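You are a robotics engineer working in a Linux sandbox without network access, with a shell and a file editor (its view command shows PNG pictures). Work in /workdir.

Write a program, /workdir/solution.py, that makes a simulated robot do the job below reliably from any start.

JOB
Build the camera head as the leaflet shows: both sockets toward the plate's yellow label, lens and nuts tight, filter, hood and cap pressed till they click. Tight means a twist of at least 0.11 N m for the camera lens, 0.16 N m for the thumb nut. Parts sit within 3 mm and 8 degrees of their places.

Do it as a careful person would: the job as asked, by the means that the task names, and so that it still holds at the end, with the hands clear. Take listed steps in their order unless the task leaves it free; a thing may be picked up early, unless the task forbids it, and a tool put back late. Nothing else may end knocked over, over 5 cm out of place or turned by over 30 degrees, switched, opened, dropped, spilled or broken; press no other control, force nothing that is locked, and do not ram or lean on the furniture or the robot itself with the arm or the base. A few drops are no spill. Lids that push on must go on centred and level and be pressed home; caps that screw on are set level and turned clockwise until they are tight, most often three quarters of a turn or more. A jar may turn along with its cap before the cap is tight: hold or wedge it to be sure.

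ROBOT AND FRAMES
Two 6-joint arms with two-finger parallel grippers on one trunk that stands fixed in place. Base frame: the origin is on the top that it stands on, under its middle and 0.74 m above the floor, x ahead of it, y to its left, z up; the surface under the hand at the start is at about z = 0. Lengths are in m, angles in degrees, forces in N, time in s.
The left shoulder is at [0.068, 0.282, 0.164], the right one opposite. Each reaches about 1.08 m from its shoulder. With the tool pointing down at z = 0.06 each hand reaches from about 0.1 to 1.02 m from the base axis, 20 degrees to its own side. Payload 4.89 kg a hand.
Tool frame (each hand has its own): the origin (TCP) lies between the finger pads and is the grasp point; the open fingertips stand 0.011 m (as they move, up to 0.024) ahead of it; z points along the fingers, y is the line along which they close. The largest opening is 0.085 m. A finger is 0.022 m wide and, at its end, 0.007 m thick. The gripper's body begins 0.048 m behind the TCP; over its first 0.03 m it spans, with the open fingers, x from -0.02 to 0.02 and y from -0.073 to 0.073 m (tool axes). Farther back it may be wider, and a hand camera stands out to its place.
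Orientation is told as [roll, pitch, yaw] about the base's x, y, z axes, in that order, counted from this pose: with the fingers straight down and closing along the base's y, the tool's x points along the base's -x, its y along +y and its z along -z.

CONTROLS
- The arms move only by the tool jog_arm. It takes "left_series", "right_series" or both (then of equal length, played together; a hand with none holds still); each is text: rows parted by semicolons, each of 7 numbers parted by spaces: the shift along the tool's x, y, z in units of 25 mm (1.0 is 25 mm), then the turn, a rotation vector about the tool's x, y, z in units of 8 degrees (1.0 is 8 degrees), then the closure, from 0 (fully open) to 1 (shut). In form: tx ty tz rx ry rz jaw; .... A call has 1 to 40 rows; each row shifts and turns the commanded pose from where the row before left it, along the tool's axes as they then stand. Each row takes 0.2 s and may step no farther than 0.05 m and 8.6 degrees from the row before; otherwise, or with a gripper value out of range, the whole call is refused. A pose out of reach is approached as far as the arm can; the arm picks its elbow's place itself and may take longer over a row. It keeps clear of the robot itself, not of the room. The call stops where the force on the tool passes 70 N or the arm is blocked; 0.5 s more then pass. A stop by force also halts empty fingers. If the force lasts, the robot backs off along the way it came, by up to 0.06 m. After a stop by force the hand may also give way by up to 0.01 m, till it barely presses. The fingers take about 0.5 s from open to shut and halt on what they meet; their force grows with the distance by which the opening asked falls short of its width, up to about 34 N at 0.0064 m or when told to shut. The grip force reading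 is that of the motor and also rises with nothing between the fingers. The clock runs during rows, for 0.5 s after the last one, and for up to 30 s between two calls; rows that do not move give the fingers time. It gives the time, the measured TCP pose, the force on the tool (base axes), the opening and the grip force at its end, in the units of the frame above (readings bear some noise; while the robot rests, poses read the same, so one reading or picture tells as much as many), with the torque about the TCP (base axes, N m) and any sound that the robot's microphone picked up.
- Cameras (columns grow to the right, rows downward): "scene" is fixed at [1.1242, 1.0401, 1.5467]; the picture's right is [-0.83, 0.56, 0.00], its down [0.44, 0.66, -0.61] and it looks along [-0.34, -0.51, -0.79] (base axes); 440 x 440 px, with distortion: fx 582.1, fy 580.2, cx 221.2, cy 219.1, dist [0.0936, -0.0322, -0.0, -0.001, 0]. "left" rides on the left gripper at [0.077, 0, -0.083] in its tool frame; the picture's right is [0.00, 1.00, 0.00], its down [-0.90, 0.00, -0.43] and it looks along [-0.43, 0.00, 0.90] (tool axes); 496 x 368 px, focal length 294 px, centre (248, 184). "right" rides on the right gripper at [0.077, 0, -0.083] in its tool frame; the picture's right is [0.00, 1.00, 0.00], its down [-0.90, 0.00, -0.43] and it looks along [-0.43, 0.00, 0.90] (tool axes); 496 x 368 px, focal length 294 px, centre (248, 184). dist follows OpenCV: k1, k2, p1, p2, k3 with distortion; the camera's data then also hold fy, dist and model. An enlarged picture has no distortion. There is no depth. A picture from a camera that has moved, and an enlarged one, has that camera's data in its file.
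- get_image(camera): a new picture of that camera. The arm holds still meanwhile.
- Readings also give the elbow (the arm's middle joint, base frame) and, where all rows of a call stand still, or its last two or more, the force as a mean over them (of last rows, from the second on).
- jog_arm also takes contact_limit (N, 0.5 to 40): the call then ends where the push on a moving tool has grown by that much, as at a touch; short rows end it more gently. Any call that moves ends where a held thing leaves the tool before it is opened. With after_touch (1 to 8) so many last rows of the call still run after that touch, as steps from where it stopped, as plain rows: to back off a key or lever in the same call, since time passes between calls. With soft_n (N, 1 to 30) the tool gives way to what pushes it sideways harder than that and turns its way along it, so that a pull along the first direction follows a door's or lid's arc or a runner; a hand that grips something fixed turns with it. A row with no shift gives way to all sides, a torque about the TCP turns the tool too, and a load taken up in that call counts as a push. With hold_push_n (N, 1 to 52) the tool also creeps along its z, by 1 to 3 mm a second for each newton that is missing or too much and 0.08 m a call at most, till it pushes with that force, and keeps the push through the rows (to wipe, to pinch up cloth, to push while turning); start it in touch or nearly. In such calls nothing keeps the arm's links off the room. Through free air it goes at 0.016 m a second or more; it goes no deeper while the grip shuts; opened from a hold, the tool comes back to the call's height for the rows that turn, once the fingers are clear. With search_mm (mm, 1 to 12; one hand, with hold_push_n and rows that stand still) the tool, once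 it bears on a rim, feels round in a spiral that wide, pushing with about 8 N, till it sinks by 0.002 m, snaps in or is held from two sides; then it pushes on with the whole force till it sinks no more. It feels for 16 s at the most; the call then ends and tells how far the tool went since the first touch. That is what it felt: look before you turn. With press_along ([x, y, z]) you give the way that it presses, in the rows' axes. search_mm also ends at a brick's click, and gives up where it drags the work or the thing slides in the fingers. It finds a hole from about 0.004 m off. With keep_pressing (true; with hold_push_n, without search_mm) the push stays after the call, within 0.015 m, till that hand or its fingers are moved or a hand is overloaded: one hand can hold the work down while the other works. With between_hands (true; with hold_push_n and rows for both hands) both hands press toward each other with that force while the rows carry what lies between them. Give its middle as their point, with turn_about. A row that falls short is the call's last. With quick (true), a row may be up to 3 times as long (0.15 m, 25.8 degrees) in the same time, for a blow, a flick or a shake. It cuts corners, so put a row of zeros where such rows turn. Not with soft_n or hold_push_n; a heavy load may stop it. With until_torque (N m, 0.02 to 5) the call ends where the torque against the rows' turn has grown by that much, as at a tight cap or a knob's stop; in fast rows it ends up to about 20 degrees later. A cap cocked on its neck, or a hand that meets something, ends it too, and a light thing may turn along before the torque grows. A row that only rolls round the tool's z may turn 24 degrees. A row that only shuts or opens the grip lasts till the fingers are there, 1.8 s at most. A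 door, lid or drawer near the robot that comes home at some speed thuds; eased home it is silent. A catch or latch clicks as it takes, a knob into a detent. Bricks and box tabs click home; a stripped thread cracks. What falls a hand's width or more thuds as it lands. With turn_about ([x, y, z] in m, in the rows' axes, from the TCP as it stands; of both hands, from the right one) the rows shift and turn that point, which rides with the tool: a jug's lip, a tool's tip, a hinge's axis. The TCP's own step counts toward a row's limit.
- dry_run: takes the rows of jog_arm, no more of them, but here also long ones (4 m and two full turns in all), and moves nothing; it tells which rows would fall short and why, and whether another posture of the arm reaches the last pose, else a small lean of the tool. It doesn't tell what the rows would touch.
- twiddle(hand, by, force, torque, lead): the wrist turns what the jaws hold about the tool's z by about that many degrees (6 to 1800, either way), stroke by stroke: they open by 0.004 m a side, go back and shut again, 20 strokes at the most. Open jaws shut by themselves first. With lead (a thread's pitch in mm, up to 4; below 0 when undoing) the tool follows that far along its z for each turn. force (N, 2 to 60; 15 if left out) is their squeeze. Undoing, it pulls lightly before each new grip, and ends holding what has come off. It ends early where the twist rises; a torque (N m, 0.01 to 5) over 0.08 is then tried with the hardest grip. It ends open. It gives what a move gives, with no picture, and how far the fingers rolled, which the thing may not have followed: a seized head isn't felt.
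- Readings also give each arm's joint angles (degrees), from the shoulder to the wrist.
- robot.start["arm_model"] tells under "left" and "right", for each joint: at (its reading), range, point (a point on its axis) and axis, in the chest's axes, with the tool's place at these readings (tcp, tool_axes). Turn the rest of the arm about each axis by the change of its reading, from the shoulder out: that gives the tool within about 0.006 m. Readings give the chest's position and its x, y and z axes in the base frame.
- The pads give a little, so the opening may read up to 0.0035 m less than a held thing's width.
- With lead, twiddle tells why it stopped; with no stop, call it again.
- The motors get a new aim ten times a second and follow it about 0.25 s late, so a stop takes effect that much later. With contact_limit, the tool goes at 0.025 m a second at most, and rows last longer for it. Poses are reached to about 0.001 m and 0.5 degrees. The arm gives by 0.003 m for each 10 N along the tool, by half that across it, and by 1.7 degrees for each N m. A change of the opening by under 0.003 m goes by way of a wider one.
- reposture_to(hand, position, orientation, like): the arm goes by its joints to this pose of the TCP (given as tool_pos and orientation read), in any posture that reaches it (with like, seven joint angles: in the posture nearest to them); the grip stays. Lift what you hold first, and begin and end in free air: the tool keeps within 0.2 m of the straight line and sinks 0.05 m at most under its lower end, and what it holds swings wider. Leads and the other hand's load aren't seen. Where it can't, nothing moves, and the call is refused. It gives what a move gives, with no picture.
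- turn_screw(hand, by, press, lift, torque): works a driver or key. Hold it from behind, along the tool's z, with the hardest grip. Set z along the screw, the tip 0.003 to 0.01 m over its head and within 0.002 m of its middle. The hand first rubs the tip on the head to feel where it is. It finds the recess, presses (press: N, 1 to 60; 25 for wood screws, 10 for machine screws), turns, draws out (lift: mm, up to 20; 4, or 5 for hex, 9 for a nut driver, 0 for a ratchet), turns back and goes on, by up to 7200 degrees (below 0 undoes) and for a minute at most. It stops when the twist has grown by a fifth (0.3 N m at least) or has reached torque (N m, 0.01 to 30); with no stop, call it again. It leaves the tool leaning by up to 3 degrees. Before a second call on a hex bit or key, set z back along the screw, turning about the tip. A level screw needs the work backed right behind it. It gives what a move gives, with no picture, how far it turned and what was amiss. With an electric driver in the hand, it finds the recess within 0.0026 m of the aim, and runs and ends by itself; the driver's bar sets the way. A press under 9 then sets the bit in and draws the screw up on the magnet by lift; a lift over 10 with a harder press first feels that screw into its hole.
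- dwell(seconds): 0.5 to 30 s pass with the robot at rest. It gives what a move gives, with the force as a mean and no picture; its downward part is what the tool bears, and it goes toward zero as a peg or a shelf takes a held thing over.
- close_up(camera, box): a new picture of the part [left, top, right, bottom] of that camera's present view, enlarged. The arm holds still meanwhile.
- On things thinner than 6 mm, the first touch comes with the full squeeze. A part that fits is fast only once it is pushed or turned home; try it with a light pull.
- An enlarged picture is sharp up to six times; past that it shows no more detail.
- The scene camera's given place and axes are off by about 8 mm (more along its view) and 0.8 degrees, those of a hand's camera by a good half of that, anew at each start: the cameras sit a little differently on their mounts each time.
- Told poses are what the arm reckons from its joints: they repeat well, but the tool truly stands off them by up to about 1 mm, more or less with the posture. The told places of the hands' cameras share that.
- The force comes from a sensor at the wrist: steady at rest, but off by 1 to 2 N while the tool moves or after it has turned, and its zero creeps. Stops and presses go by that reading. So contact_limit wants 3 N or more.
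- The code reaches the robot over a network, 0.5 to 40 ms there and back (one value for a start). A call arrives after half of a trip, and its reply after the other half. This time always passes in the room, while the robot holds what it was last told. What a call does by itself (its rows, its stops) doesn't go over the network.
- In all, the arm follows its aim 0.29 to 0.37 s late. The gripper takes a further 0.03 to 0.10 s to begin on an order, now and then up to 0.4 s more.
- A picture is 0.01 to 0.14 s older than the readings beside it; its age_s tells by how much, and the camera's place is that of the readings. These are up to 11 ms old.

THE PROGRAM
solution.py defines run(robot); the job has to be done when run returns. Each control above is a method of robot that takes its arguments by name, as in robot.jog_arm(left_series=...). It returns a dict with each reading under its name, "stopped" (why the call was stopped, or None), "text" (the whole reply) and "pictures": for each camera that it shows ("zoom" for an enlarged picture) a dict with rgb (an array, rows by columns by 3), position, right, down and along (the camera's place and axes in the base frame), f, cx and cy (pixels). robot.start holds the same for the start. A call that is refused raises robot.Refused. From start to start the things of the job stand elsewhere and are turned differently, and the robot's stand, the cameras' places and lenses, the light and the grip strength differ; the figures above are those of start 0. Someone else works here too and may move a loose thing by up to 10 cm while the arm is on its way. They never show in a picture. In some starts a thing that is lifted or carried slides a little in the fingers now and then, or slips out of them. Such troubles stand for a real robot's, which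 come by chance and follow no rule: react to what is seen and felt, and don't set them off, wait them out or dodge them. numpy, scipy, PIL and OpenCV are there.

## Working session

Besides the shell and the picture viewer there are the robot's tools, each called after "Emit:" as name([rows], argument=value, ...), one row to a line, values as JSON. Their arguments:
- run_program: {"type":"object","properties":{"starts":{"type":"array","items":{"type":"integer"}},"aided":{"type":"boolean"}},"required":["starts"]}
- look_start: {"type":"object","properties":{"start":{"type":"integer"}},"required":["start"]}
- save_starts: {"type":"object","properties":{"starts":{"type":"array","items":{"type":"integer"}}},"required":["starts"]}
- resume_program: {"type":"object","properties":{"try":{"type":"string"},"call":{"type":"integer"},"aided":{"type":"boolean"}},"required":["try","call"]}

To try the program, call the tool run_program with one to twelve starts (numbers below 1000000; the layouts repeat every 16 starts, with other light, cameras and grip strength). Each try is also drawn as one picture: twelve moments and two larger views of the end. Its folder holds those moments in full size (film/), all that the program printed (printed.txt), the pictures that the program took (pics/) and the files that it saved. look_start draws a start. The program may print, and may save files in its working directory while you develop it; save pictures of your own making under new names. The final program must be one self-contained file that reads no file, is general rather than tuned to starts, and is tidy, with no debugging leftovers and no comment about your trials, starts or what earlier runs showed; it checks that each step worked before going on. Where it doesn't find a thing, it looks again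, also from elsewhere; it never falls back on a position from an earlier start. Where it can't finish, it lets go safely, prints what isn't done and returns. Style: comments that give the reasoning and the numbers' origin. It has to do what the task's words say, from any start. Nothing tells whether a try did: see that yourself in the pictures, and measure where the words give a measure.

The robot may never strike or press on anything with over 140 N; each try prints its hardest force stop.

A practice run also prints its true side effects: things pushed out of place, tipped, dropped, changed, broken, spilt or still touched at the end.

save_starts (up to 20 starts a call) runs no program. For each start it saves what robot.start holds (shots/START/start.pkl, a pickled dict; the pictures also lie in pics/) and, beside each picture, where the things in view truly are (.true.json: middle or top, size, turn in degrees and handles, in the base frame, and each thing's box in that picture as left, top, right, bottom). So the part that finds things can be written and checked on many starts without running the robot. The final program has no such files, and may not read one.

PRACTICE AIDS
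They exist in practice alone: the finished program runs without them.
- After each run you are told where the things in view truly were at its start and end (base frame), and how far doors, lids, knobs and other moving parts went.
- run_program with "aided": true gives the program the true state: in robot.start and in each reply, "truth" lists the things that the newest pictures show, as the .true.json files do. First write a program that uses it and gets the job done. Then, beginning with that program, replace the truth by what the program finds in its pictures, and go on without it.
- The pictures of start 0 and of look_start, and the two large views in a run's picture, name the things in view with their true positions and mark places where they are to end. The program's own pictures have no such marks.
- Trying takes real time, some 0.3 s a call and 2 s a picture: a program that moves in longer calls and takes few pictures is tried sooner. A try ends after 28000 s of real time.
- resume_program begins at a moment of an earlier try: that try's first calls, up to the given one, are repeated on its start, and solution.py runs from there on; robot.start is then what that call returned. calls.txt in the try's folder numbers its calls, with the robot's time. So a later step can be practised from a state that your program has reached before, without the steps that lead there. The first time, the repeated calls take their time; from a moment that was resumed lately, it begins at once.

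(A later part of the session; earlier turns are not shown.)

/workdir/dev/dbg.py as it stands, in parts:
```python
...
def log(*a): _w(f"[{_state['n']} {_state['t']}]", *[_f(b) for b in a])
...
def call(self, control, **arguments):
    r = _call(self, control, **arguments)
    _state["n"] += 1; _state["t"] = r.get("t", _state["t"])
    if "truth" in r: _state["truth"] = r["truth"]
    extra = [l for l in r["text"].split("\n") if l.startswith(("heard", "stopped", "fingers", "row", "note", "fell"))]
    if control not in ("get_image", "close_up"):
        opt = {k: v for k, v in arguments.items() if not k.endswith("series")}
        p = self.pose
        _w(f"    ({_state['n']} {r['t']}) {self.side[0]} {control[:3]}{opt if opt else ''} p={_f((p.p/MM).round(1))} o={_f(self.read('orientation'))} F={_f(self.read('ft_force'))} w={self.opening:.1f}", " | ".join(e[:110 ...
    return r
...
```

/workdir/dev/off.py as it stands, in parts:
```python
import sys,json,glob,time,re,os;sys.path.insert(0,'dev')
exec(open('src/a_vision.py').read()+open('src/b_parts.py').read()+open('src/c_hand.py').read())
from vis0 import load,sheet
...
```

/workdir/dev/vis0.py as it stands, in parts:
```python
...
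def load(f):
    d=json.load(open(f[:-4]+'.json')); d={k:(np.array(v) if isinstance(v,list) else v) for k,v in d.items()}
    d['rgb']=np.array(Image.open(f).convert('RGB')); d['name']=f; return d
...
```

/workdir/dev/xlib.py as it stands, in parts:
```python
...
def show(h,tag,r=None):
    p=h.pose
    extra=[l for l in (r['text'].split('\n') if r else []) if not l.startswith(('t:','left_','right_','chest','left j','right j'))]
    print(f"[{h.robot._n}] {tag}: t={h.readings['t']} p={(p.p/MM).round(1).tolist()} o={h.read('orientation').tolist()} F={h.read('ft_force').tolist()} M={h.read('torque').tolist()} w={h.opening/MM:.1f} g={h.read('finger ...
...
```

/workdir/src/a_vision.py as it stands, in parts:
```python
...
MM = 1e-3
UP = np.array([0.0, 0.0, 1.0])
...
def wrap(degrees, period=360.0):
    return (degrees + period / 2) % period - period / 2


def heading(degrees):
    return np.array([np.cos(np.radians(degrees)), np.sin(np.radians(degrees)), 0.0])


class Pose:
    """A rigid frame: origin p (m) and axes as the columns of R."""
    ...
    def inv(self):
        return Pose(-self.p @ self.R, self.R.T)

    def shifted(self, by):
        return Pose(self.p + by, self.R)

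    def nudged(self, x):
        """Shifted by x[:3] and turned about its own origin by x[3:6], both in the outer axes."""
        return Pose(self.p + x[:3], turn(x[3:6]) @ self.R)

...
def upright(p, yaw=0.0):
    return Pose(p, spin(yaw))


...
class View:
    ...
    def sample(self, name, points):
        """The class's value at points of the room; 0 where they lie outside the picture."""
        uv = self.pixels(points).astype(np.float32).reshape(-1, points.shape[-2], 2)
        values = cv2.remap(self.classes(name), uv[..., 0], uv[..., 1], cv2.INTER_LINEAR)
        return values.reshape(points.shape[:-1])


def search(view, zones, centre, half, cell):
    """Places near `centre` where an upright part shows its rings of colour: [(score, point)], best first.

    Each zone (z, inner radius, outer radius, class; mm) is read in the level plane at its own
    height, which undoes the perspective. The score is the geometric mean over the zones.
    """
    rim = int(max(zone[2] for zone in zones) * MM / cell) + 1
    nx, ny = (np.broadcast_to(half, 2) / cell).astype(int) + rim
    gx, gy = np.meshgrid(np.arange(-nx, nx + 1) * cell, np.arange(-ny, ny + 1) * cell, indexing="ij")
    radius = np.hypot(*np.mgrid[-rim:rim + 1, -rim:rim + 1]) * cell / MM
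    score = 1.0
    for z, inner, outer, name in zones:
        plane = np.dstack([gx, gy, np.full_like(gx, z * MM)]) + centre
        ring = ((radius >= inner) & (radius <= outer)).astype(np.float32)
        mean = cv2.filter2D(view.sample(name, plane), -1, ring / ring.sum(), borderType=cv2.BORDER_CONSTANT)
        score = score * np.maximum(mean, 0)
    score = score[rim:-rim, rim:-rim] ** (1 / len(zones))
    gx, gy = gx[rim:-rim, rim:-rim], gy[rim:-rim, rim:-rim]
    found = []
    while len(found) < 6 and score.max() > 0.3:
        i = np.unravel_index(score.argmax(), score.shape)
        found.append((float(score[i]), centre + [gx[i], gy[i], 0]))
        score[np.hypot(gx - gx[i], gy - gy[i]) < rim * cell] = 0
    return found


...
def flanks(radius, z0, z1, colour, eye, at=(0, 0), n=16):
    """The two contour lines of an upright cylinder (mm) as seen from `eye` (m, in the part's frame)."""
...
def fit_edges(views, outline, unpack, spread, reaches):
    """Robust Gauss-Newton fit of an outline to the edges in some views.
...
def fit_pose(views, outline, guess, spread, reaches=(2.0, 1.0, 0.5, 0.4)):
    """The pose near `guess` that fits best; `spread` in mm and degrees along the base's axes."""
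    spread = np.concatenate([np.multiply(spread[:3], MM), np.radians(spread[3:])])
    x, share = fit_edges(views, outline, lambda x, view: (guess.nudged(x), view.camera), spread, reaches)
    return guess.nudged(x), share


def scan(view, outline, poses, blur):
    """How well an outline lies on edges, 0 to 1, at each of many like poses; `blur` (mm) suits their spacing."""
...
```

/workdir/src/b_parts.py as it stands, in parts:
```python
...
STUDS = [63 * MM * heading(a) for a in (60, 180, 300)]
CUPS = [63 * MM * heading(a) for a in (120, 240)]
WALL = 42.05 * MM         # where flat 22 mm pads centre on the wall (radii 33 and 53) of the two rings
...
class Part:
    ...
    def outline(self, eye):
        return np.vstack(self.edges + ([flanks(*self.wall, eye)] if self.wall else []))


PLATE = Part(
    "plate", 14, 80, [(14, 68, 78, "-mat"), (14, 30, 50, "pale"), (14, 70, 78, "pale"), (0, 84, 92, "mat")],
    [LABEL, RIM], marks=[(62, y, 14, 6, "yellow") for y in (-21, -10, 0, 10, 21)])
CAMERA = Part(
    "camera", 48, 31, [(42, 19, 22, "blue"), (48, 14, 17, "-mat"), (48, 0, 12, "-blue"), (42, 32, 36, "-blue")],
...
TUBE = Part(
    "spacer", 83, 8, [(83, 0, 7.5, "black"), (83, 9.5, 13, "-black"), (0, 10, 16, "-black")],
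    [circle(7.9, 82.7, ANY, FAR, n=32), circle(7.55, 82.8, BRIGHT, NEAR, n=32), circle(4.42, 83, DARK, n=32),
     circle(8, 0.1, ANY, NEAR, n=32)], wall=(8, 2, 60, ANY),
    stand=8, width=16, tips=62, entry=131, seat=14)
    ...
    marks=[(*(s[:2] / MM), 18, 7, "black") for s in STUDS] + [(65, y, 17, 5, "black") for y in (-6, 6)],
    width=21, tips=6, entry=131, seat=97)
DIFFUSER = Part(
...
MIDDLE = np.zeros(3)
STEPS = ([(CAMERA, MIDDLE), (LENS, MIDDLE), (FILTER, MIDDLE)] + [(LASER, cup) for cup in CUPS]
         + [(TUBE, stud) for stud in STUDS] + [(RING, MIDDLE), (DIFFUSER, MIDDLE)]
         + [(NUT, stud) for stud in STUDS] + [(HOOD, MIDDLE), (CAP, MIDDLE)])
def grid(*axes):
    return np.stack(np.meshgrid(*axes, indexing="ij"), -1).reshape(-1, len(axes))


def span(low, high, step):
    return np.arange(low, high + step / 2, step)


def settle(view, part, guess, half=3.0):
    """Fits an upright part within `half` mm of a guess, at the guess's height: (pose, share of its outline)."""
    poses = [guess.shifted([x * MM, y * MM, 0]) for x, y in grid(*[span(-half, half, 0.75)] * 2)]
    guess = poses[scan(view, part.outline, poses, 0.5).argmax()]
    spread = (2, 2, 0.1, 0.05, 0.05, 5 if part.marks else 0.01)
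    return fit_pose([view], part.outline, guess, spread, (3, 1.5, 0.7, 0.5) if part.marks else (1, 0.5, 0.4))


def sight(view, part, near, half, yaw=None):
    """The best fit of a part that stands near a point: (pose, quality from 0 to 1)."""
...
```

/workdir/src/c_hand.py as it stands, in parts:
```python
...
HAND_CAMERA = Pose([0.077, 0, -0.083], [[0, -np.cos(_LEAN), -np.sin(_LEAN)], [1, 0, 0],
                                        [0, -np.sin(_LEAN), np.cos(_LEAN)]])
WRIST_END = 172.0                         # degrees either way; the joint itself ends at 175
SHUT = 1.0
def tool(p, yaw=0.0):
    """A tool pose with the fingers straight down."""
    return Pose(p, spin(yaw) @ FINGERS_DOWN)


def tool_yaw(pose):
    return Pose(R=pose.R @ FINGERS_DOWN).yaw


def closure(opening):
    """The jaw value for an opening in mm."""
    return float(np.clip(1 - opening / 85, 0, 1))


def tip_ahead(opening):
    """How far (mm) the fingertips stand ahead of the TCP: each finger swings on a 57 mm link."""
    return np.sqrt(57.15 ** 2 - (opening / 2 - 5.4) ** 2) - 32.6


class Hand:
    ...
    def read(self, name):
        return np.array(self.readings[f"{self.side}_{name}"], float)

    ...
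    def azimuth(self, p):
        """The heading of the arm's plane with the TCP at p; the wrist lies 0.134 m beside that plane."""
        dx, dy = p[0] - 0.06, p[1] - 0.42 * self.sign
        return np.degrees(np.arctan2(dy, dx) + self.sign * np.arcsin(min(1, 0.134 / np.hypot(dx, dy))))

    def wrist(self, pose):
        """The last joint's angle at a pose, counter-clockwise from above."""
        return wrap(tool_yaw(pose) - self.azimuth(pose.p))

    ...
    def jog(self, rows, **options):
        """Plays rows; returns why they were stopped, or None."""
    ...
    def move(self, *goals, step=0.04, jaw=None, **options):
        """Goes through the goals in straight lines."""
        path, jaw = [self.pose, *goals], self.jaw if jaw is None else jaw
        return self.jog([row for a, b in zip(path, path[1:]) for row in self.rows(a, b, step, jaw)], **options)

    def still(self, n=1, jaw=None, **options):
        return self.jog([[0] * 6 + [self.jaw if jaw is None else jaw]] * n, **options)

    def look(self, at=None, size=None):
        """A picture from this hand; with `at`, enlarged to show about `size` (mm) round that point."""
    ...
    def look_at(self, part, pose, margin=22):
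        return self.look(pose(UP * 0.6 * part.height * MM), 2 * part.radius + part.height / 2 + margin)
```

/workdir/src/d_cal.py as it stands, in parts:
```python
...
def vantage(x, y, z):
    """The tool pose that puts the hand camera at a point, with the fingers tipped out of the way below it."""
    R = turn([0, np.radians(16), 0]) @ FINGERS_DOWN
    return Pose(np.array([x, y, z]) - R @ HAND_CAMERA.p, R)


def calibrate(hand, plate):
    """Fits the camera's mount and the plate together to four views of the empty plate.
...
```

View /workdir/dev/m.png

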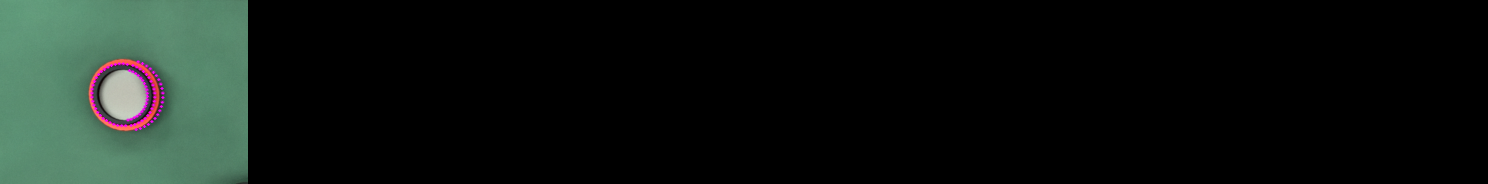

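```bash
cd /workdir && python3 - <<'EOF'
s=open('src/a_vision.py').read()
s=s.replace("while len(found) < 6 and","while len(found) < 20 and")
open('src/a_vision.py','w').write(s)
s=open('src/b_parts.py').read()
s=s.replace("width=21, tips=6, entry=131, seat=97","width=21, tips=11, entry=131, seat=97")
s=s.replace('''        return np.vstack(self.edges + ([flanks(*self.wall, eye)] if self.wall else []))
''','''        return np.vstack(self.edges + ([flanks(*self.wall, eye)] if self.wall else []))

    @property
    def by_wall(self):
        """Too wide for the fingers, and so held by its wall."""
        return 2 * self.radius > 85
''')
open('src/b_parts.py','w').write(s)
EOF
cat > src/e_grip.py <<'EOF'


# ---------------------------------------------------------------- gripping

GAP = 8.0                 # mm more than a part's width: several times the error of sight and arm


def grips(part):
    """The tool poses, in the part's frame, that can hold it."""
    height = (part.tips + tip_ahead(part.width)) * MM * UP
    if part.by_wall:      # between the lugs, but not on the socket
        return [tool(WALL * heading(a) + height, a + side)
                for a in ((120, 240) if part is RING else (0, 120, 240)) for side in (90, -90)]
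    return [tool(height, yaw) for yaw in range(0, 360, 90 if part.marks else 10)]


def clearance(pose, opening, posts):
    """The least gap (mm) between an upright gripper and posts (x, y, radius, top; mm) as it comes down."""
    x, y, _ = pose.inv()(np.column_stack([posts[:, :2] * MM, np.full(len(posts), pose.p[2])])).T / MM
    tips, half = -tip_ahead(opening), opening / 2
    gaps = []
    # Pads, fingers, knuckles, body and camera: from and to along x, half width, underside over the TCP.
    for x0, x1, wide, low in ((-11, 11, half + 7, tips), (-11, 11, half + 14, tips + 6),
                              (-16, 16, half + 32, tips + 30), (-20, 20, 73, 48), (-55, 100, 45, 80)):
        beside = np.hypot(x - np.clip(x, x0, x1), y - np.clip(y, -wide, wide)) - posts[:, 2]
        gaps.append(np.maximum(beside, pose.p[2] / MM + low - posts[:, 3]))
    return np.min(gaps)


def slid(part, held, x):
    """A held part's pose in the tool frame after a shift x[:3] and a turn x[3:] about the pads."""
    if part.by_wall:      # a curved wall that slides along the pads turns the ring about its own axis
        held, x = held @ upright(MIDDLE, np.degrees(x[0] / WALL)), np.r_[0, x[1:]]
    pads = Pose([0, 0, 0.018])
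    return pads @ Pose().nudged(x) @ pads.inv() @ held


def measure_hold(hand, part, held):
    """Looks how a part lies in the fingers now: its pose in the tool frame, or None if it does not show.

    One view tells little along its own line, so a slide is believed only if it fits clearly better.
    """
    view = hand.look_at(part, hand.pose @ held, 24)
    frame = view.told @ HAND_CAMERA.inv()

    def fit(start, spread):
        spread = np.r_[np.multiply(spread[:3], MM), np.radians(spread[3:])]
        x, share = fit_edges([view], part.outline, lambda x, _: (frame @ slid(part, held, start + x), view.camera),
                             spread, (1.2, 0.7, 0.4))
        return share, start + x

    same = fit(np.zeros(6), (0.3, 0.3, 0.3, 0.2, 0.3, 0.2))
    # The pads leave it free to shift in their plane and to swing about their normal.
    swings = span(-12, 12, 1.5 if part.by_wall or part is TUBE else 4)
    starts = [np.array([x * MM, 0, z * MM, 0, np.radians(swing), 0])
              for x, swing, z in grid(span(-9, 9, 1.5), swings, span(-7.5, 12, 1.5))]
    scores = scan(view, part.outline, [frame @ slid(part, held, start) for start in starts], 0.7)
    moved = max((fit(starts[i], (3, 0.4, 3, 0.5, 4, 0.3)) for i in np.argsort(-scores)[:5]), key=lambda f: f[0])
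    share, x = moved if moved[0] > same[0] + 0.12 else same
    log("hold", part.name, "same", same[0], same[1] / [MM, MM, MM, .01745, .01745, .01745], "moved", moved[0], moved[1] / [MM, MM, MM, .01745, .01745, .01745])
    return slid(part, held, x) if share > 0.3 else None
EOF
cat > src/f_job.py <<'EOF'


# ---------------------------------------------------------------- the job

SURE = 0.6                # quality of a sighting: true parts reach 0.7 or more, look-alikes about 0.5
TOUCH = 5.0               # N: clear of the sensor's 2 N, and half of what pushes a part through the fingers
PITCH = 1.0               # mm a turn, of both threads
TRAVEL = 0.2              # m: at this height the empty fingers pass 30 mm over the finished head
# The leaflet stands between the robot and the parts; the hands keep ahead of it where they can.
LEAFLET = [(270, y, 20, 300) for y in range(-150, 401, 25)]


class Setback(Exception):
    """A step went wrong in a way that another try may mend."""


@dataclass(eq=False)
class Thing:
    part: Part
    pose: Pose = None     # None while its place is unknown
    fitted: bool = False


class Job:
    def __init__(self, robot):
        readings = dict(robot.start)
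        self.left, self.right = Hand(robot, "left", readings), Hand(robot, "right", readings)
        self.plate = Thing(PLATE)
        self.things = [Thing(part) for part, _ in STEPS]
        self.done = 0
        self.load = self.held = self.carrier = None      # the thing in a hand, its pose there, that hand

    # ------------------------------------------------------------ getting about

    def other(self, hand):
        return self.right if hand is self.left else self.left

    def posts(self, but=None):
        """All that stands on the table, as upright cylinders (x, y, radius, top; mm)."""
        plate = self.plate.pose
        posts = [(*plate(at)[:2] / MM, radius, top) for places, radius, top in
                 (([MIDDLE], 80, 14), (CUPS, 12, 32), (STUDS, 3, 131)) for at in places]
        posts += [(*t.pose.p[:2] / MM, t.part.radius, t.pose.p[2] / MM + t.part.height)
                  for t in self.things if t.pose is not None and t is not but and t is not self.load]
        return np.array(posts + LEAFLET)

    def travel(self, hand, goal, jaw=None):
        """Up, across and down; a load's foot passes 20 mm over the studs and the hood."""
        level = TRAVEL
        if hand is self.carrier:
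            level = max(131, self.load.part.entry) * MM + 0.02 + self.held.p[2]
        here = hand.pose
        path = [pose.shifted(UP * max(0, level - pose.p[2])) for pose in (here, goal)]
        stopped = hand.move(*path, goal, step=0.03, jaw=jaw)
        self.check_load()
        if stopped:
            raise Setback(f"the {hand.side} arm was stopped: {stopped}")

    def park(self, hand):
        """Out of the other arm's way, where the camera overlooks this hand's half of the mat and the plate."""
        rest = vantage(0.49, 0.1 + 0.33 * hand.sign, 0.5)
        if np.linalg.norm(hand.pose.p - rest.p) > 0.01:
            self.travel(hand, rest, jaw=0)

    def use(self, hand):
        self.park(self.other(hand))
        return hand

    def check_load(self):
        if self.load and self.carrier.opening < self.load.part.width - 4:
            thing = self.load
            thing.pose = self.load = self.held = self.carrier = None
            raise Setback(f"the {thing.part.name} slipped out of the fingers")

    # ------------------------------------------------------------ finding things

    def is_free(self, part, place):
        return all(np.linalg.norm((t.pose.p - place)[:2]) / MM > 0.7 * t.part.radius + part.radius
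                   for t in [self.plate, *self.things] if t.pose is not None and t is not self.load)

    def spot(self, hand, things):
        """Seeks those of the things whose place is unknown in a wide picture, and proves each in a close one."""
        view = hand.look()
        for part in sorted({t.part for t in things}, key=lambda part: -part.radius):
            lost = [t for t in things if t.part is part and t.pose is None]
            under = view.camera.p * [1, 1, 0] + part.stand * MM * UP
            around = np.array([(part.radius + 25) * MM * heading(a) for a in range(0, 360, 10)])
            tries = len(lost) + 3
            for score, place in search(view, part.zones, under, (0.25, 0.4), max(1, part.radius / 25) * MM) if lost else []:
                if not lost or not tries or score < 0.55:
                    break
                if self.is_free(part, place) and view.sample("mat", place * [1, 1, 0] + around).mean() > 0.35:
                    tries -= 1
                    pose, quality = sight(hand.look_at(part, upright(place), 40), part, place, 0.015)
                    log("spot", part.name, score, pose, quality)
                    if quality > SURE:
                        lost.pop(0).pose = pose

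    def find(self, thing):
        """Looks from place after place until the thing is found."""
        for x, aside, z in ((0.49, 0.33, 0.5), (0.42, 0.15, 0.42), (0.58, 0.3, 0.4), (0.4, 0.42, 0.42)):
            for hand in (self.right, self.left):
                if thing.pose is not None:
                    return
                self.travel(self.use(hand), vantage(x, 0.1 + aside * hand.sign, z), jaw=0)
                self.spot(hand, [thing])
        if thing.pose is None:
            raise Setback(f"the {thing.part.name} is nowhere to be seen")

    def prepare(self):
        for hand in (self.left, self.right):
            for _ in range(3):
                self.find(self.plate)
                self.travel(self.use(hand), tool(self.plate.pose.p + [0, 0.07 * hand.sign, TRAVEL]), jaw=0)
                self.plate.pose = calibrate(hand, self.plate.pose)
                if self.plate.pose is not None:
                    break
            else:
                raise Setback(f"the {hand.side} camera's pictures do not agree on the plate")
        for hand in (self.right, self.left):
            self.park(hand)
            self.spot(hand, self.things)

    def view_plate(self, hand):
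        """Measures the plate from beside the label, where no fitted part hides it."""
        plate = self.plate.pose
        yaw = plate.yaw - 90 * hand.sign
        self.travel(hand, tool(plate([0.06, 0, TRAVEL + 0.02]), yaw), jaw=0)
        view = hand.look_at(PLATE, plate, 10)
        pose, share = settle(view, PLATE, plate, 4.5)
        log("plate", pose, share)
        if share < 0.4:
            self.plate.pose = None
            raise Setback("the plate is not where it was")
        self.move_plate(upright(pose.p * [1, 1, 0], pose.yaw))

    def move_plate(self, pose):
        change = pose @ self.plate.pose.inv()
        for thing in [self.plate] + [t for t in self.things if t.fitted]:
            thing.pose = change @ thing.pose

    def watch_plate(self, hand):
        """The resting hand checks that nobody has moved the plate while `hand` was on its way."""
        view = self.other(hand).look_at(PLATE, self.plate.pose, 10)
        pose, share = settle(view, PLATE, self.plate.pose)
        log("watch", pose, share)
        if share < 0.25 or np.linalg.norm(pose.p - self.plate.pose.p) > 3 * MM:
            raise Setback("the plate is not where it was")

    # ------------------------------------------------------------ picking up and putting down

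    def ease(self, hand, pose, opening, posts):
        """How good a tool pose is: clearance counts up to 12 mm, then the shorter turn of the wrist."""
        if abs(hand.wrist(pose)) > WRIST_END - 5:
            return -np.inf
        return min(12, clearance(pose, opening, posts)) - abs(hand.wrist(pose) - hand.wrist(hand.pose)) / 200

    def seats(self, part, spot):
        """The poses in which a part may sit: any turn if it is round, else as its symmetry allows."""
        return [self.plate.pose @ upright(spot + part.seat * MM * UP, yaw)
                for yaw in np.arange(0, 360, part.period if part.marks else 5)]

    def fetch(self, thing, spot):
        part = thing.part
        hand = self.use(self.left if thing.pose.p[1] > self.plate.pose.p[1] else self.right)
        opening, posts = part.width + GAP, self.posts(but=thing)

        def merit(grip):
            ease = self.ease(hand, thing.pose @ grip, opening, posts)
            if part.marks:      # its turn in the fingers decides how the hand must stand over the plate
                ease += max(self.ease(hand, seat @ grip, opening, posts) for seat in self.seats(part, spot))
            return ease

        grip = max(grips(part), key=merit)
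        log("fetch", part.name, thing.pose, "yaw", tool_yaw(thing.pose @ grip), "clear", clearance(thing.pose @ grip, opening, posts))
        self.travel(hand, (thing.pose @ grip).shifted(0.06 * UP), jaw=closure(opening))
        view, known, thing.pose = hand.look_at(part, thing.pose), thing.pose, None
        pose, quality = sight(view, part, known.p, 0.01, known.yaw)
        log("sight", pose, quality)
        if quality < SURE:
            raise Setback(f"the {part.name} is not where it was")
        goal = pose @ grip
        hand.move(goal.shifted((part.height - part.tips + 12) * MM * UP), step=0.02)
        if hand.move(goal, step=0.004, contact_limit=TOUCH):
            raise Setback(f"the fingers met something over the {part.name}")
        hand.still(2, jaw=SHUT)
        pose, share = settle(hand.look_at(part, pose), part, pose)
        log("gripped", pose, share)
        if abs(hand.opening - part.width) > 3 or share < 0.3:
            hand.still(jaw=closure(opening))
            raise Setback(f"the {part.name} did not come between the fingers")
        thing.pose = pose
        self.load, self.held, self.carrier = thing, hand.pose.inv() @ pose, hand
        return hand

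    def look_at_load(self):
        self.check_load()
        held = measure_hold(self.carrier, self.load.part, self.held)
        if held is None:
            raise Setback(f"the {self.load.part.name} lies askew in the fingers")
        self.held = held

    def foot(self):
        """The height of the load's foot, in mm."""
        return (self.carrier.pose @ self.held).p[2] / MM

    def let_go(self):
        # Inside the ring light there is room for only 5 mm before the finger meets the filter.
        hand, part = self.carrier, self.load.part
        self.load = self.held = self.carrier = None
        hand.still(jaw=closure(part.width + (4 if part.by_wall else GAP)))

    def rise(self, hand):
        hand.move(hand.pose.shifted(max(0.02, TRAVEL - hand.pose.p[2]) * UP), step=0.02)

    def put_back(self):
        """Sets the load down level where it came from."""
        hand, thing = self.carrier, self.load
        yaw = thing.pose.yaw if thing.part.marks else (hand.pose @ self.held).yaw
        goal = upright(thing.pose.p, yaw) @ self.held.inv()
        self.travel(hand, goal.shifted(0.02 * UP))
        hand.move(goal.shifted(-0.005 * UP), step=0.002, contact_limit=TOUCH)
        self.let_go()
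        self.rise(hand)

    # ------------------------------------------------------------ fitting

    def hover(self, hand, goal):
        """Comes to a pose from above. The joints stick by about 1 mm, so a miss is mended by coming again."""
        for _ in range(3):
            hand.move(goal, step=0.004)
            if np.linalg.norm((hand.pose.p - goal.p)[:2]) < 0.6 * MM:
                break
            hand.move(goal.shifted(6 * MM * UP), step=0.004)
        else:
            hand.move(goal, step=0.004)

    def insert(self, hand, spot):
        """Brings the load onto its seat, or onto the start of its thread or catch. Returns the seat."""
        part = self.load.part
        posts = self.posts()
        posts = posts[np.linalg.norm(posts[:, :2] - self.plate.pose(spot)[:2] / MM, axis=1) > 5]

        def merit(seat):
            pose = seat @ self.held.inv()
            if part.torque:     # the first stroke must be long enough to catch the thread
                return -abs(hand.wrist(pose) - (WRIST_END - 15))
            return self.ease(hand, pose, part.width + GAP, posts)

        seat = max(self.seats(part, spot), key=merit)
        log("insert", part.name, seat, "yaw", tool_yaw(seat @ self.held.inv()), "merit", merit(seat))

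        def over(foot, aside=MIDDLE):
            return (seat @ self.held.inv()).shifted((foot - part.seat) * MM * UP + aside)

        self.travel(hand, over(max(131, part.entry) + 20))
        self.watch_plate(hand)
        hand.move(over(part.entry + 18), step=0.02)
        # Should it land on the rim, it tries the aim once more and then six places 1.2 mm round it.
        for aside in [MIDDLE, MIDDLE] + [1.2 * MM * heading(a) for a in (0, 180, 60, 240, 120, 300)]:
            self.look_at_load()
            self.hover(hand, over(part.entry + 5, aside))
            if self.lower(hand, over, aside):
                return seat
            hand.move(over(part.entry + 12), step=0.006)
        raise Setback(f"the {part.name} does not go onto its seat")

    def lower(self, hand, over, aside):
        part = self.load.part
        hand.heard = ""
        past_rim = max(part.seat - 2, part.entry - 8)
        stopped = hand.move(over(past_rim, aside), step=0.002, contact_limit=TOUCH)
        self.check_load()
        log("lower", self.foot())
        if part.torque:
            self.look_at_load()
            return self.foot() < part.entry + 2
        if part.rim:
            if "snap" not in hand.heard:
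                hand.move(over(part.seat - 4, aside), step=0.002, contact_limit=9)
            self.check_load()
            log("pressed", self.foot(), hand.heard)
            return "snap" in hand.heard or self.foot() < min(part.entry - 3, part.seat + 4.5)
        # Once past the rim the seat guides it; the hand yields to a sideways push by the arm's 0.15 mm a newton.
        for _ in range(4):
            if stopped:
                if self.foot() > part.seat + 1.5:
                    self.look_at_load()
                if self.foot() < part.seat + 1.5:
                    return True
                if self.foot() > part.entry - 2:
                    return False
                aside = aside + 0.15 * MM * hand.read("ft_force") * [1, 1, 0]
            if self.foot() > part.seat + 12:
                stopped = hand.move(over(part.seat + 6, aside), step=0.005, contact_limit=TOUCH + 2)
                if stopped:
                    continue
            stopped = hand.move(over(part.seat - 2, aside), step=0.002, contact_limit=TOUCH + 2) or "at the end"
            self.check_load()
            log("lowered", self.foot())
        return self.foot() < min(part.seat + 6, part.entry - 2)

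    def roll(self, degrees, jaw, lead=PITCH):
        """Rows that turn the tool clockwise about its own axis and follow the thread."""
        n = int(abs(degrees) / 23) + 1
        return [[0, 0, lead * degrees / 360 / n / 25, 0, 0, degrees / n / 8, jaw]] * n

    def screw(self, hand, seat):
        """Runs the load down with long strokes of the wrist and lets twiddle pull it tight."""
        part = self.load.part
        start, foot, loose = hand.pose, min(self.foot(), part.entry), closure(part.width + GAP)
        # The first stroke goes round the part's own axis, however it lies in the fingers, and presses 2 N.
        stroke = hand.wrist(start) + WRIST_END - 10
        axis = Pose(seat.p)
        hand.move(*[(axis @ upright(MIDDLE, -a) @ axis.inv() @ start).shifted(-(0.6 + PITCH * a / 360) * MM * UP)
                    for a in np.linspace(0, stroke, int(stroke / 7.8) + 2)[1:]])
        self.check_load()
        foot -= PITCH * stroke / 360
        caught = hand.move(hand.pose.shifted(3.5 * MM * UP), step=0.001, contact_limit=4)
        log("caught", caught, foot)
        if not caught:
            raise Setback(f"the {part.name} did not catch its thread")
        self.let_go()
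        stroke = 2 * (WRIST_END - 10)
        while True:
            place = seat.p + (foot - part.seat + part.tips + tip_ahead(part.width)) * MM * UP
            hand.jog(self.roll(hand.wrist(hand.pose) - stroke / 2, loose, 0))
            hand.move(tool(place, hand.azimuth(place) + stroke / 2))
            if foot - PITCH * stroke / 360 < part.seat + 0.6:
                break
            hand.jog([[0] * 6 + [SHUT]] + self.roll(stroke, SHUT) + [[0] * 6 + [loose]])
            foot -= PITCH * stroke / 360
        for _ in range(3):
            # A quarter more than asked allows for the sensor.
            stopped = hand.call("twiddle", hand=hand.side, by=900, force=20, torque=1.3 * part.torque, lead=PITCH)["stopped"]
            hand.jaw = closure(hand.opening)
            if stopped:
                break
        if "torque asked" not in (stopped or ""):
            raise Setback(f"the {part.name} did not come tight: {stopped}")

    def press(self, hand, part, seat):
        """Presses on the part's rim with both fingertips until it clicks."""
        top = seat.p + (part.height + tip_ahead(part.rim)) * MM * UP
        pose = tool(top, tool_yaw(hand.pose))
        hand.move(pose.shifted(0.02 * UP), step=0.02)
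        hand.still(jaw=closure(part.rim))
        hand.move(pose.shifted(0.008 * UP), step=0.006)
        for force in (12, 25, 38):
            hand.move(pose.shifted(-(1 + 0.3 * force) * MM * UP), step=0.002, contact_limit=force)
            log("press", force, (hand.pose.p - top) / MM, hand.heard)
            if "snap" in hand.heard:
                return
        raise Setback(f"the {part.name} did not click")

    def inspect(self, hand, thing, seat):
        """Checks by sight that the thing sits at its seat."""
        part = thing.part
        within = self.plate.pose.inv() @ seat
        self.view_plate(hand)
        seat = self.plate.pose @ within
        view = hand.look_at(part, seat)
        poses = [seat.shifted(z * MM * UP) for z in span(-3, 20, 0.5)]
        guess = poses[scan(view, part.outline, poses, 0.5).argmax()]
        pose, share = fit_pose([view], part.outline, guess, (0.4, 0.4, 2, 0.3, 0.3, 2 if part.marks else 0.01), (1, 0.5, 0.4))
        log("inspect", part.name, (pose.p - seat.p) / MM, wrap(pose.yaw - seat.yaw), share)
        if share < 0.3 or np.linalg.norm(pose.p - seat.p) > 2.5 * MM:
            thing.pose = pose if share > 0.3 else None
            raise Setback(f"the {part.name} does not sit in its place")
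        thing.pose, thing.fitted = seat, True

    def fit(self, thing, spot):
        part = thing.part
        self.find(thing)
        hand = self.fetch(thing, spot)
        seat = self.insert(hand, spot)
        if part.torque:
            self.screw(hand, seat)
        else:
            self.let_go()
        if part.rim and "snap" not in hand.heard:
            self.press(hand, part, seat)
        self.rise(hand)
        self.inspect(hand, thing, seat)

    def recover(self):
        if self.load:
            self.put_back()
        for hand in (self.left, self.right):
            self.park(hand)
        if self.plate.pose is None:
            self.find(self.plate)

    def build(self):
        self.prepare()
        for thing, (part, spot) in zip(self.things, STEPS):
            for tries_left in range(3, -1, -1):
                try:
                    self.fit(thing, spot)
                    break
                except Setback as setback:
                    log("SETBACK", setback)
                    print(f"Step {self.done + 1}: {setback}.")
                    if not tries_left:
                        raise
                    self.recover()
            self.done += 1


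def run(robot):
    job = Job(robot)
    try:
        job.build()
        print("The camera head is built.")
    except Setback as setback:
        print(f"Gave up: {setback}. Not fitted: {', '.join(part.name for part, _ in STEPS[job.done:])}.")
    job.recover()
EOF
cat > dev/build.sh <<'EOF'
#!/bin/bash
cd /workdir; cat src/a_vision.py src/b_parts.py src/c_hand.py src/d_cal.py src/e_grip.py src/f_job.py dev/dbg.py "$@" > solution.py; python3 -c "exec(open('/workdir/solution.py').read())"; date
EOF
chmod +x dev/build.sh; dev/build.sh; python3 -m pyflakes solution.py 2>/dev/null | head
```

```text
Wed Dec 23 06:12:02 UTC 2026
```

Emit:
run_program(starts=[5,2])

```text
start 5: the program ran to its end; ended at 205 s after 206 calls; force stops 0; side effects: none; picture: runs/015_start5/film.png
truly, at the start (base frame, m): head plate middle [0.49, 0.08, 0.065], turned 103.0 degrees; inspection camera middle [0.498, -0.097, 0.024], turned 101.0 degrees; line laser middle [0.618, 0.172, 0.023], turned 84.0 degrees; line laser middle [0.619, 0.209, 0.023], turned 123.0 degrees; spacer tube middle [0.4, -0.225, 0.05], turned 90.0 degrees; spacer tube middle [0.4, -0.17, 0.05], turned 90.0 degrees; spacer tube middle [0.4, -0.115, 0.05], turned 90.0 degrees; ring light middle [0.422, 0.266, 0.009], turned 95.0 degrees; diffuser ring middle [0.356, 0.488, 0.005], turned 56.0 degrees; camera lens middle [0.49, -0.161, 0.023], turned 83.0 degrees; lens filter middle [0.495, -0.233, 0.008], turned 57.0 degrees; lens hood middle [0.63, -0.187, 0.016], turned 93.0 degrees; lens cap middle [0.633, -0.034, 0.006], turned 80.0 degrees; thumb nut middle [0.598, 0.316, 0.007], turned 59.0 degrees; thumb nut middle [0.523, 0.463, 0.007], turned 100.0 degrees; thumb nut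 middle [0.648, 0.396, 0.007], turned 77.0 degrees
truly, at the end (base frame, m): head plate middle [0.49, 0.08, 0.065], turned 103.0 degrees; inspection camera middle [0.498, -0.159, 0.024], turned 103.0 degrees; line laser middle [0.618, 0.172, 0.023], turned 84.0 degrees; line laser middle [0.619, 0.209, 0.023], turned 123.0 degrees; spacer tube middle [0.4, -0.225, 0.05], turned 90.0 degrees; spacer tube middle [0.4, -0.17, 0.05], turned 90.0 degrees; spacer tube middle [0.4, -0.115, 0.05], turned 90.0 degrees; ring light middle [0.422, 0.266, 0.009], turned 95.0 degrees; diffuser ring middle [0.356, 0.488, 0.005], turned 56.0 degrees; camera lens middle [0.491, -0.16, 0.069], turned -113.0 degrees; lens filter middle [0.495, -0.233, 0.008], turned 57.0 degrees; lens hood middle [0.63, -0.187, 0.016], turned 93.0 degrees; lens cap middle [0.633, -0.034, 0.006], turned 80.0 degrees; thumb nut middle [0.598, 0.316, 0.007], turned 59.0 degrees; thumb nut middle [0.523, 0.463, 0.007], turned 100.0 degrees; thumb nut middle [0.648, 0.396, 0.007], turned 77.0 degrees
Step 2: the lens did not catch its thread.
Step 2: the lens is not where it was.
Step 2: the lens is nowhere to be seen.
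Step 2: the lens is nowhere to be seen.
Gave up: the lens is nowhere to be seen. Not fitted: lens, filter, laser, laser, spacer, spacer, spacer, ring light, diffuser, nut, nut, nut, hood, cap.

start 2: the program ran to its end; ended at 200 s after 203 calls; force stops 0; side effects: none; picture: runs/015_start2/film.png
truly, at the start (base frame, m): head plate middle [0.45, 0.118, 0.065], turned 81.0 degrees; inspection camera middle [0.624, -0.006, 0.024], turned 105.0 degrees; line laser middle [0.592, 0.223, 0.023], turned 103.0 degrees; line laser middle [0.605, 0.182, 0.023], turned 95.0 degrees; spacer tube middle [0.4, -0.225, 0.05], turned 90.0 degrees; spacer tube middle [0.4, -0.17, 0.05], turned 90.0 degrees; spacer tube middle [0.4, -0.115, 0.05], turned 90.0 degrees; ring light middle [0.438, 0.318, 0.009], turned 92.0 degrees; diffuser ring middle [0.364, 0.49, 0.005], turned 114.0 degrees; camera lens middle [0.503, -0.07, 0.023], turned 121.0 degrees; lens filter middle [0.479, -0.276, 0.008], turned 102.0 degrees; lens hood middle [0.577, -0.185, 0.016], turned 77.0 degrees; lens cap middle [0.577, -0.084, 0.006], turned 89.0 degrees; thumb nut middle [0.657, 0.366, 0.007], turned 100.0 degrees; thumb nut middle [0.548, 0.391, 0.007], turned 110.0 degrees; thumb nut middle [0.534, 0.521, 0.007], turned 80.0 degrees
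truly, at the end (base frame, m): head plate middle [0.45, 0.118, 0.065], turned 81.0 degrees; inspection camera middle [0.52, -0.044, 0.024], turned -120.0 degrees; line laser middle [0.592, 0.223, 0.023], turned 103.0 degrees; line laser middle [0.605, 0.182, 0.023], turned 95.0 degrees; spacer tube middle [0.4, -0.225, 0.05], turned 90.0 degrees; spacer tube middle [0.4, -0.17, 0.05], turned 90.0 degrees; spacer tube middle [0.4, -0.115, 0.05], turned 90.0 degrees; ring light middle [0.438, 0.318, 0.009], turned 92.0 degrees; diffuser ring middle [0.364, 0.49, 0.005], turned 114.0 degrees; camera lens middle [0.492, -0.08, 0.019], turned -30.0 degrees; lens filter middle [0.479, -0.276, 0.008], turned 102.0 degrees; lens hood middle [0.577, -0.185, 0.016], turned 77.0 degrees; lens cap middle [0.577, -0.084, 0.006], turned 89.0 degrees; thumb nut middle [0.657, 0.366, 0.007], turned 100.0 degrees; thumb nut middle [0.548, 0.391, 0.007], turned 110.0 degrees; thumb nut middle [0.534, 0.521, 0.007], turned 80.0 degrees
Step 2: the lens did not catch its thread.
Step 2: the lens is not where it was.
Step 2: the lens is nowhere to be seen.
Step 2: the lens is nowhere to be seen.
Gave up: the lens is nowhere to be seen. Not fitted: lens, filter, laser, laser, spacer, spacer, spacer, ring light, diffuser, nut, nut, nut, hood, cap.
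```

```bash
cd /workdir; grep "^\[" runs/015_start5/log.txt | head -24 | cut -c1-130; sed -n '/fetch camera/,/SETBACK/p' runs/015_start5/log.txt | cut -c1-210
```

```text
[4 4.9] spot plate 0.90 <[495.3, 80.7, 0.0] r[0.0, -0.0, 12.5]> 0.76
[13 20.8] calibrate left <[2.6, 0.1, 1.9] r[-0.2, -0.1, -0.1]> <[491.2, 81.3, -0.1] r[0.0, -0.1, 12.6]> 0.97
[23 40.8] calibrate right <[3.5, 0.8, -0.9] r[0.4, -0.3, -0.2]> <[491.4, 80.7, -0.0] r[0.0, -0.1, 12.5]> 0.96
[26 44.8] spot camera 0.81 <[491.8, -98.5, 0.0] r[0.0, -0.0, 10.7]> 0.90
[27 44.8] spot cap 0.99 <[633.3, -33.5, 0.0] r[0.0, -0.0, -0.0]> 0.96
[28 44.8] spot hood 0.90 <[630.5, -186.8, -0.0] r[0.0, -0.0, 0.0]> 0.88
[29 44.8] spot filter 0.98 <[495.7, -233.1, 0.0] r[-0.0, -0.0, -0.0]> 1.00
[30 44.8] spot lens 0.93 <[490.6, -160.5, 0.0] r[-0.0, -0.0, -0.0]> 0.73
[31 44.8] spot nut 0.71 <[673.9, -458.7, -0.0] r[0.0, -0.0, -0.0]> 0.28
[32 44.8] spot nut 0.65 <[510.0, 149.7, 0.0] r[0.0, 0.0, 0.0]> 0.25
[33 44.8] spot nut 0.65 <[423.9, 92.8, -0.0] r[0.0, 0.0, -0.0]> 0.32
[34 44.8] spot nut 0.64 <[595.4, -550.2, 0.0] r[0.0, -0.0, -0.0]> 0.26
[35 44.8] spot nut 0.63 <[673.9, -458.8, -0.0] r[0.0, -0.0, -0.0]> 0.28
[36 44.8] spot nut 0.62 <[464.8, 16.6, 0.0] r[0.0, 0.0, 0.0]> 0.34
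[37 44.8] spot spacer 0.87 <[400.6, -114.6, 8.0] r[0.0, 0.0, 0.0]> 0.91
[38 44.8] spot spacer 0.85 <[400.7, -224.7, 8.0] r[0.0, 0.0, 0.0]> 0.92
[39 44.8] spot spacer 0.85 <[400.6, -169.6, 8.0] r[0.0, 0.0, 0.0]> 0.92
[41 44.8] spot ring light 0.80 <[422.1, 266.1, 0.0] r[-0.0, 0.0, 5.4]> 0.93
[42 44.8] spot diffuser 0.96 <[364.1, 482.1, -0.0] r[-0.0, -0.0, -34.2]> 0.93
[43 44.8] spot nut 0.85 <[648.0, 397.0, 0.0] r[-0.0, 0.0, 0.0]> 1.00
[44 44.8] spot nut 0.71 <[598.2, 316.9, 0.0] r[-0.0, -0.0, -0.0]> 1.00
[45 44.8] spot nut 0.70 <[677.1, 644.9, -0.0] r[-0.0, 0.0, 0.0]> 0.30
[46 44.8] spot nut 0.64 <[315.4, 318.3, -0.0] r[0.0, -0.0, -0.0]> 0.30
[47 44.8] spot nut 0.64 <[492.1, 271.4, -0.0] r[0.0, -0.0, 0.0]> 0.32
[50 44.8] fetch camera <[491.8, -98.5, 0.0] r[0.0, -0.0, 10.7]> yaw 10.74 clear 2.76
    (51 53.2) r jog p=[491.6, -99.6, 104.1] o=[-0.2, 0.3, 10.6] F=[-0.6, -0.1, 0.5] w=52.1 
[52 53.2] sight <[492.1, -98.6, 0.0] r[-0.0, 0.0, 11.1]> 0.88
    (53 54.3) r jog p=[492.2, -98.7, 82.1] o=[0.1, -0.1, 11.1] F=[-0.4, -0.2, 0.0] w=52.1 
    (54 57.0) r jog{'contact_limit': 5.0} p=[492.9, -98.1, 44.0] o=[0.1, -0.1, 11.1] F=[0.1, -0.1, 0.3] w=52.1 
    (55 58.2) r jog p=[492.9, -97.9, 44.2] o=[0.1, -0.2, 11.1] F=[0.0, 0.2, 0.2] w=43.9 
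[56 58.2] gripped <[492.0, -98.1, -0.1] r[-0.0, 0.0, 11.1]> 0.78
[56 58.2] insert camera <[491.4, 80.7, 14.0] r[0.0, 0.0, 12.5]> yaw 12.53 merit 7.19
    (57 61.5) r jog p=[492.4, 81.5, 194.8] o=[0.0, 0.1, 12.5] F=[-0.2, -0.7, -1.5] w=43.9 
[58 61.5] watch <[491.7, 80.1, 0.0] r[-0.0, -0.0, 12.6]> 0.77
    (59 63.4) r jog p=[492.8, 80.7, 83.8] o=[0.1, -0.2, 12.5] F=[-0.4, 0.1, -1.1] w=43.9 
[60 63.4] hold camera same 0.74 [-0.26, -0.06, 0.09, -0.01, 0.17, 0.02] moved 0.73 [-0.46, -0.05, 0.26, -0.06, 0.07, 0.06]
    (61 65.1) r jog p=[491.2, 80.7, 71.4] o=[-0.1, -0.7, 12.5] F=[-0.5, 0.1, -0.9] w=43.9 
    (62 66.1) r jog p=[492.4, 80.3, 77.8] o=[0.4, -0.3, 12.5] F=[-0.4, -0.4, -1.3] w=43.9 
    (63 67.2) r jog p=[492.0, 81.8, 71.5] o=[-0.1, -0.6, 12.5] F=[-0.3, -0.6, -1.5] w=43.9 
    (64 68.2) r jog p=[492.0, 80.6, 77.0] o=[0.1, 0.2, 12.5] F=[-0.2, -0.2, -1.5] w=43.9 
    (65 69.3) r jog p=[491.3, 81.2, 71.9] o=[-0.1, -0.5, 12.5] F=[0.1, 0.2, -1.1] w=43.9 
    (66 70.4) r jog p=[492.9, 80.9, 77.0] o=[-0.1, -0.5, 12.5] F=[-0.5, -0.3, -1.3] w=43.9 
    (67 71.4) r jog p=[491.4, 80.6, 71.9] o=[0.4, -0.3, 13.0] F=[0.1, -0.3, -1.0] w=43.9 
    (68 73.3) r jog{'contact_limit': 5.0} p=[492.4, 81.0, 63.9] o=[0.1, -0.3, 12.6] F=[-0.3, 0.3, -1.2] w=43.9 stopped in row 7 (right hand): the force on the tool changed by as much as was asked; the commanded
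[68 73.3] lower 19.55
[69 73.3] hold camera same 0.58 [-0.02, 0.0, 0.04, -0.02, 0.08, 0.07] moved 0.58 [-0.04, 0.01, 0.08, -0.05, 0.12, 0.15]
    (70 75.0) r jog{'contact_limit': 7.0} p=[491.9, 80.7, 58.4] o=[0.1, -0.5, 12.7] F=[-0.7, -1.3, 3.8] w=43.9 
[70 75.0] lowered 14.00
    (71 76.5) r jog p=[491.9, 80.8, 58.4] o=[0.1, -0.4, 12.7] F=[0.5, -0.3, 0.4] w=52.3 
    (72 78.7) r jog p=[490.8, 80.8, 197.8] o=[0.1, -0.5, 12.7] F=[0.4, -0.4, -0.1] w=52.3 
    (73 82.2) r jog p=[550.7, 93.5, 220.8] o=[-0.3, 0.2, 102.4] F=[-1.2, -3.3, 1.7] w=85.2 
[74 82.2] plate <[491.6, 80.4, -0.1] r[0.0, -0.0, 12.7]> 0.86
[75 82.2] inspect camera [-0.12, 0.31, -0.49] 0.05 0.93
[75 82.2] fetch lens <[490.6, -160.5, 0.0] r[-0.0, -0.0, -0.0]> yaw 70.00 clear 13.10
    (76 85.7) r jog p=[489.2, -159.6, 110.3] o=[0.3, -0.1, 70.0] F=[-0.7, -2.4, 1.5] w=43.9 
[77 85.7] sight <[490.6, -160.6, -0.1] r[0.0, -0.0, 0.0]> 0.79
    (78 86.8) r jog p=[491.0, -160.8, 80.1] o=[0.2, -0.1, 70.0] F=[-1.3, -2.4, 1.7] w=43.9 
    (79 89.1) r jog{'contact_limit': 5.0} p=[490.4, -160.3, 51.3] o=[-0.3, 0.1, 70.0] F=[0.2, -0.1, -0.4] w=43.9 
    (80 91.0) r jog p=[490.0, -160.6, 51.5] o=[-0.2, 0.1, 70.0] F=[0.2, -0.1, -0.8] w=35.3 
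[81 91.0] gripped <[490.4, -160.3, -0.2] r[-0.0, -0.0, 0.0]> 0.87
[81 91.0] insert lens <[491.6, 80.4, 58.0] r[0.0, 0.0, 122.7]> yaw -167.35 merit -1.84
    (82 96.3) r jog p=[491.8, 80.6, 202.1] o=[-0.3, -0.1, -167.4] F=[-0.9, -2.5, 0.1] w=35.3 
[83 96.3] watch <[491.6, 80.1, 0.0] r[-0.0, -0.0, 12.5]> 0.80
    (84 97.8) r jog p=[492.8, 79.5, 132.2] o=[-0.1, 0.4, -167.4] F=[-0.8, -1.8, 0.5] w=35.3 
[85 97.8] hold lens same 0.62 [-0.21, 0.02, 0.38, -0.01, 0.19, -0.0] moved 0.63 [-0.36, 0.01, 0.62, -0.07, 0.32, -0.0]
    (86 99.4) r jog p=[491.7, 80.5, 118.7] o=[-0.3, -0.3, -167.4] F=[-0.5, -2.0, 0.9] w=35.3 
    (87 101.1) r jog{'contact_limit': 5.0} p=[492.2, 80.2, 113.1] o=[-0.3, -0.3, -167.4] F=[-0.3, 0.6, -0.1] w=35.3 stopped in row 6 (right hand): the force on the tool changed by as much as was asked; the comm
[87 101.1] lower 60.98
[88 101.1] hold lens same 0.62 [-0.08, 0.0, 0.14, -0.05, 0.09, -0.0] moved 0.63 [-0.13, 0.0, 0.23, -0.13, 0.14, 0.0]
    (89 110.0) r jog p=[491.6, 81.6, 112.4] o=[0.0, -0.6, -116.2] F=[1.9, 8.3, -6.4] w=35.3 
    (90 110.8) r jog p=[491.7, 81.1, 112.4] o=[0.0, -0.4, -124.0] F=[3.1, 9.5, -7.7] w=35.3 
    (91 112.2) r jog{'contact_limit': 4} p=[491.7, 81.2, 115.2] o=[0.0, -0.6, -124.0] F=[-0.7, 0.8, -2.8] w=35.3 
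[91 112.2] caught None 59.76
[91 112.2] SETBACK the lens did not catch its thread
```

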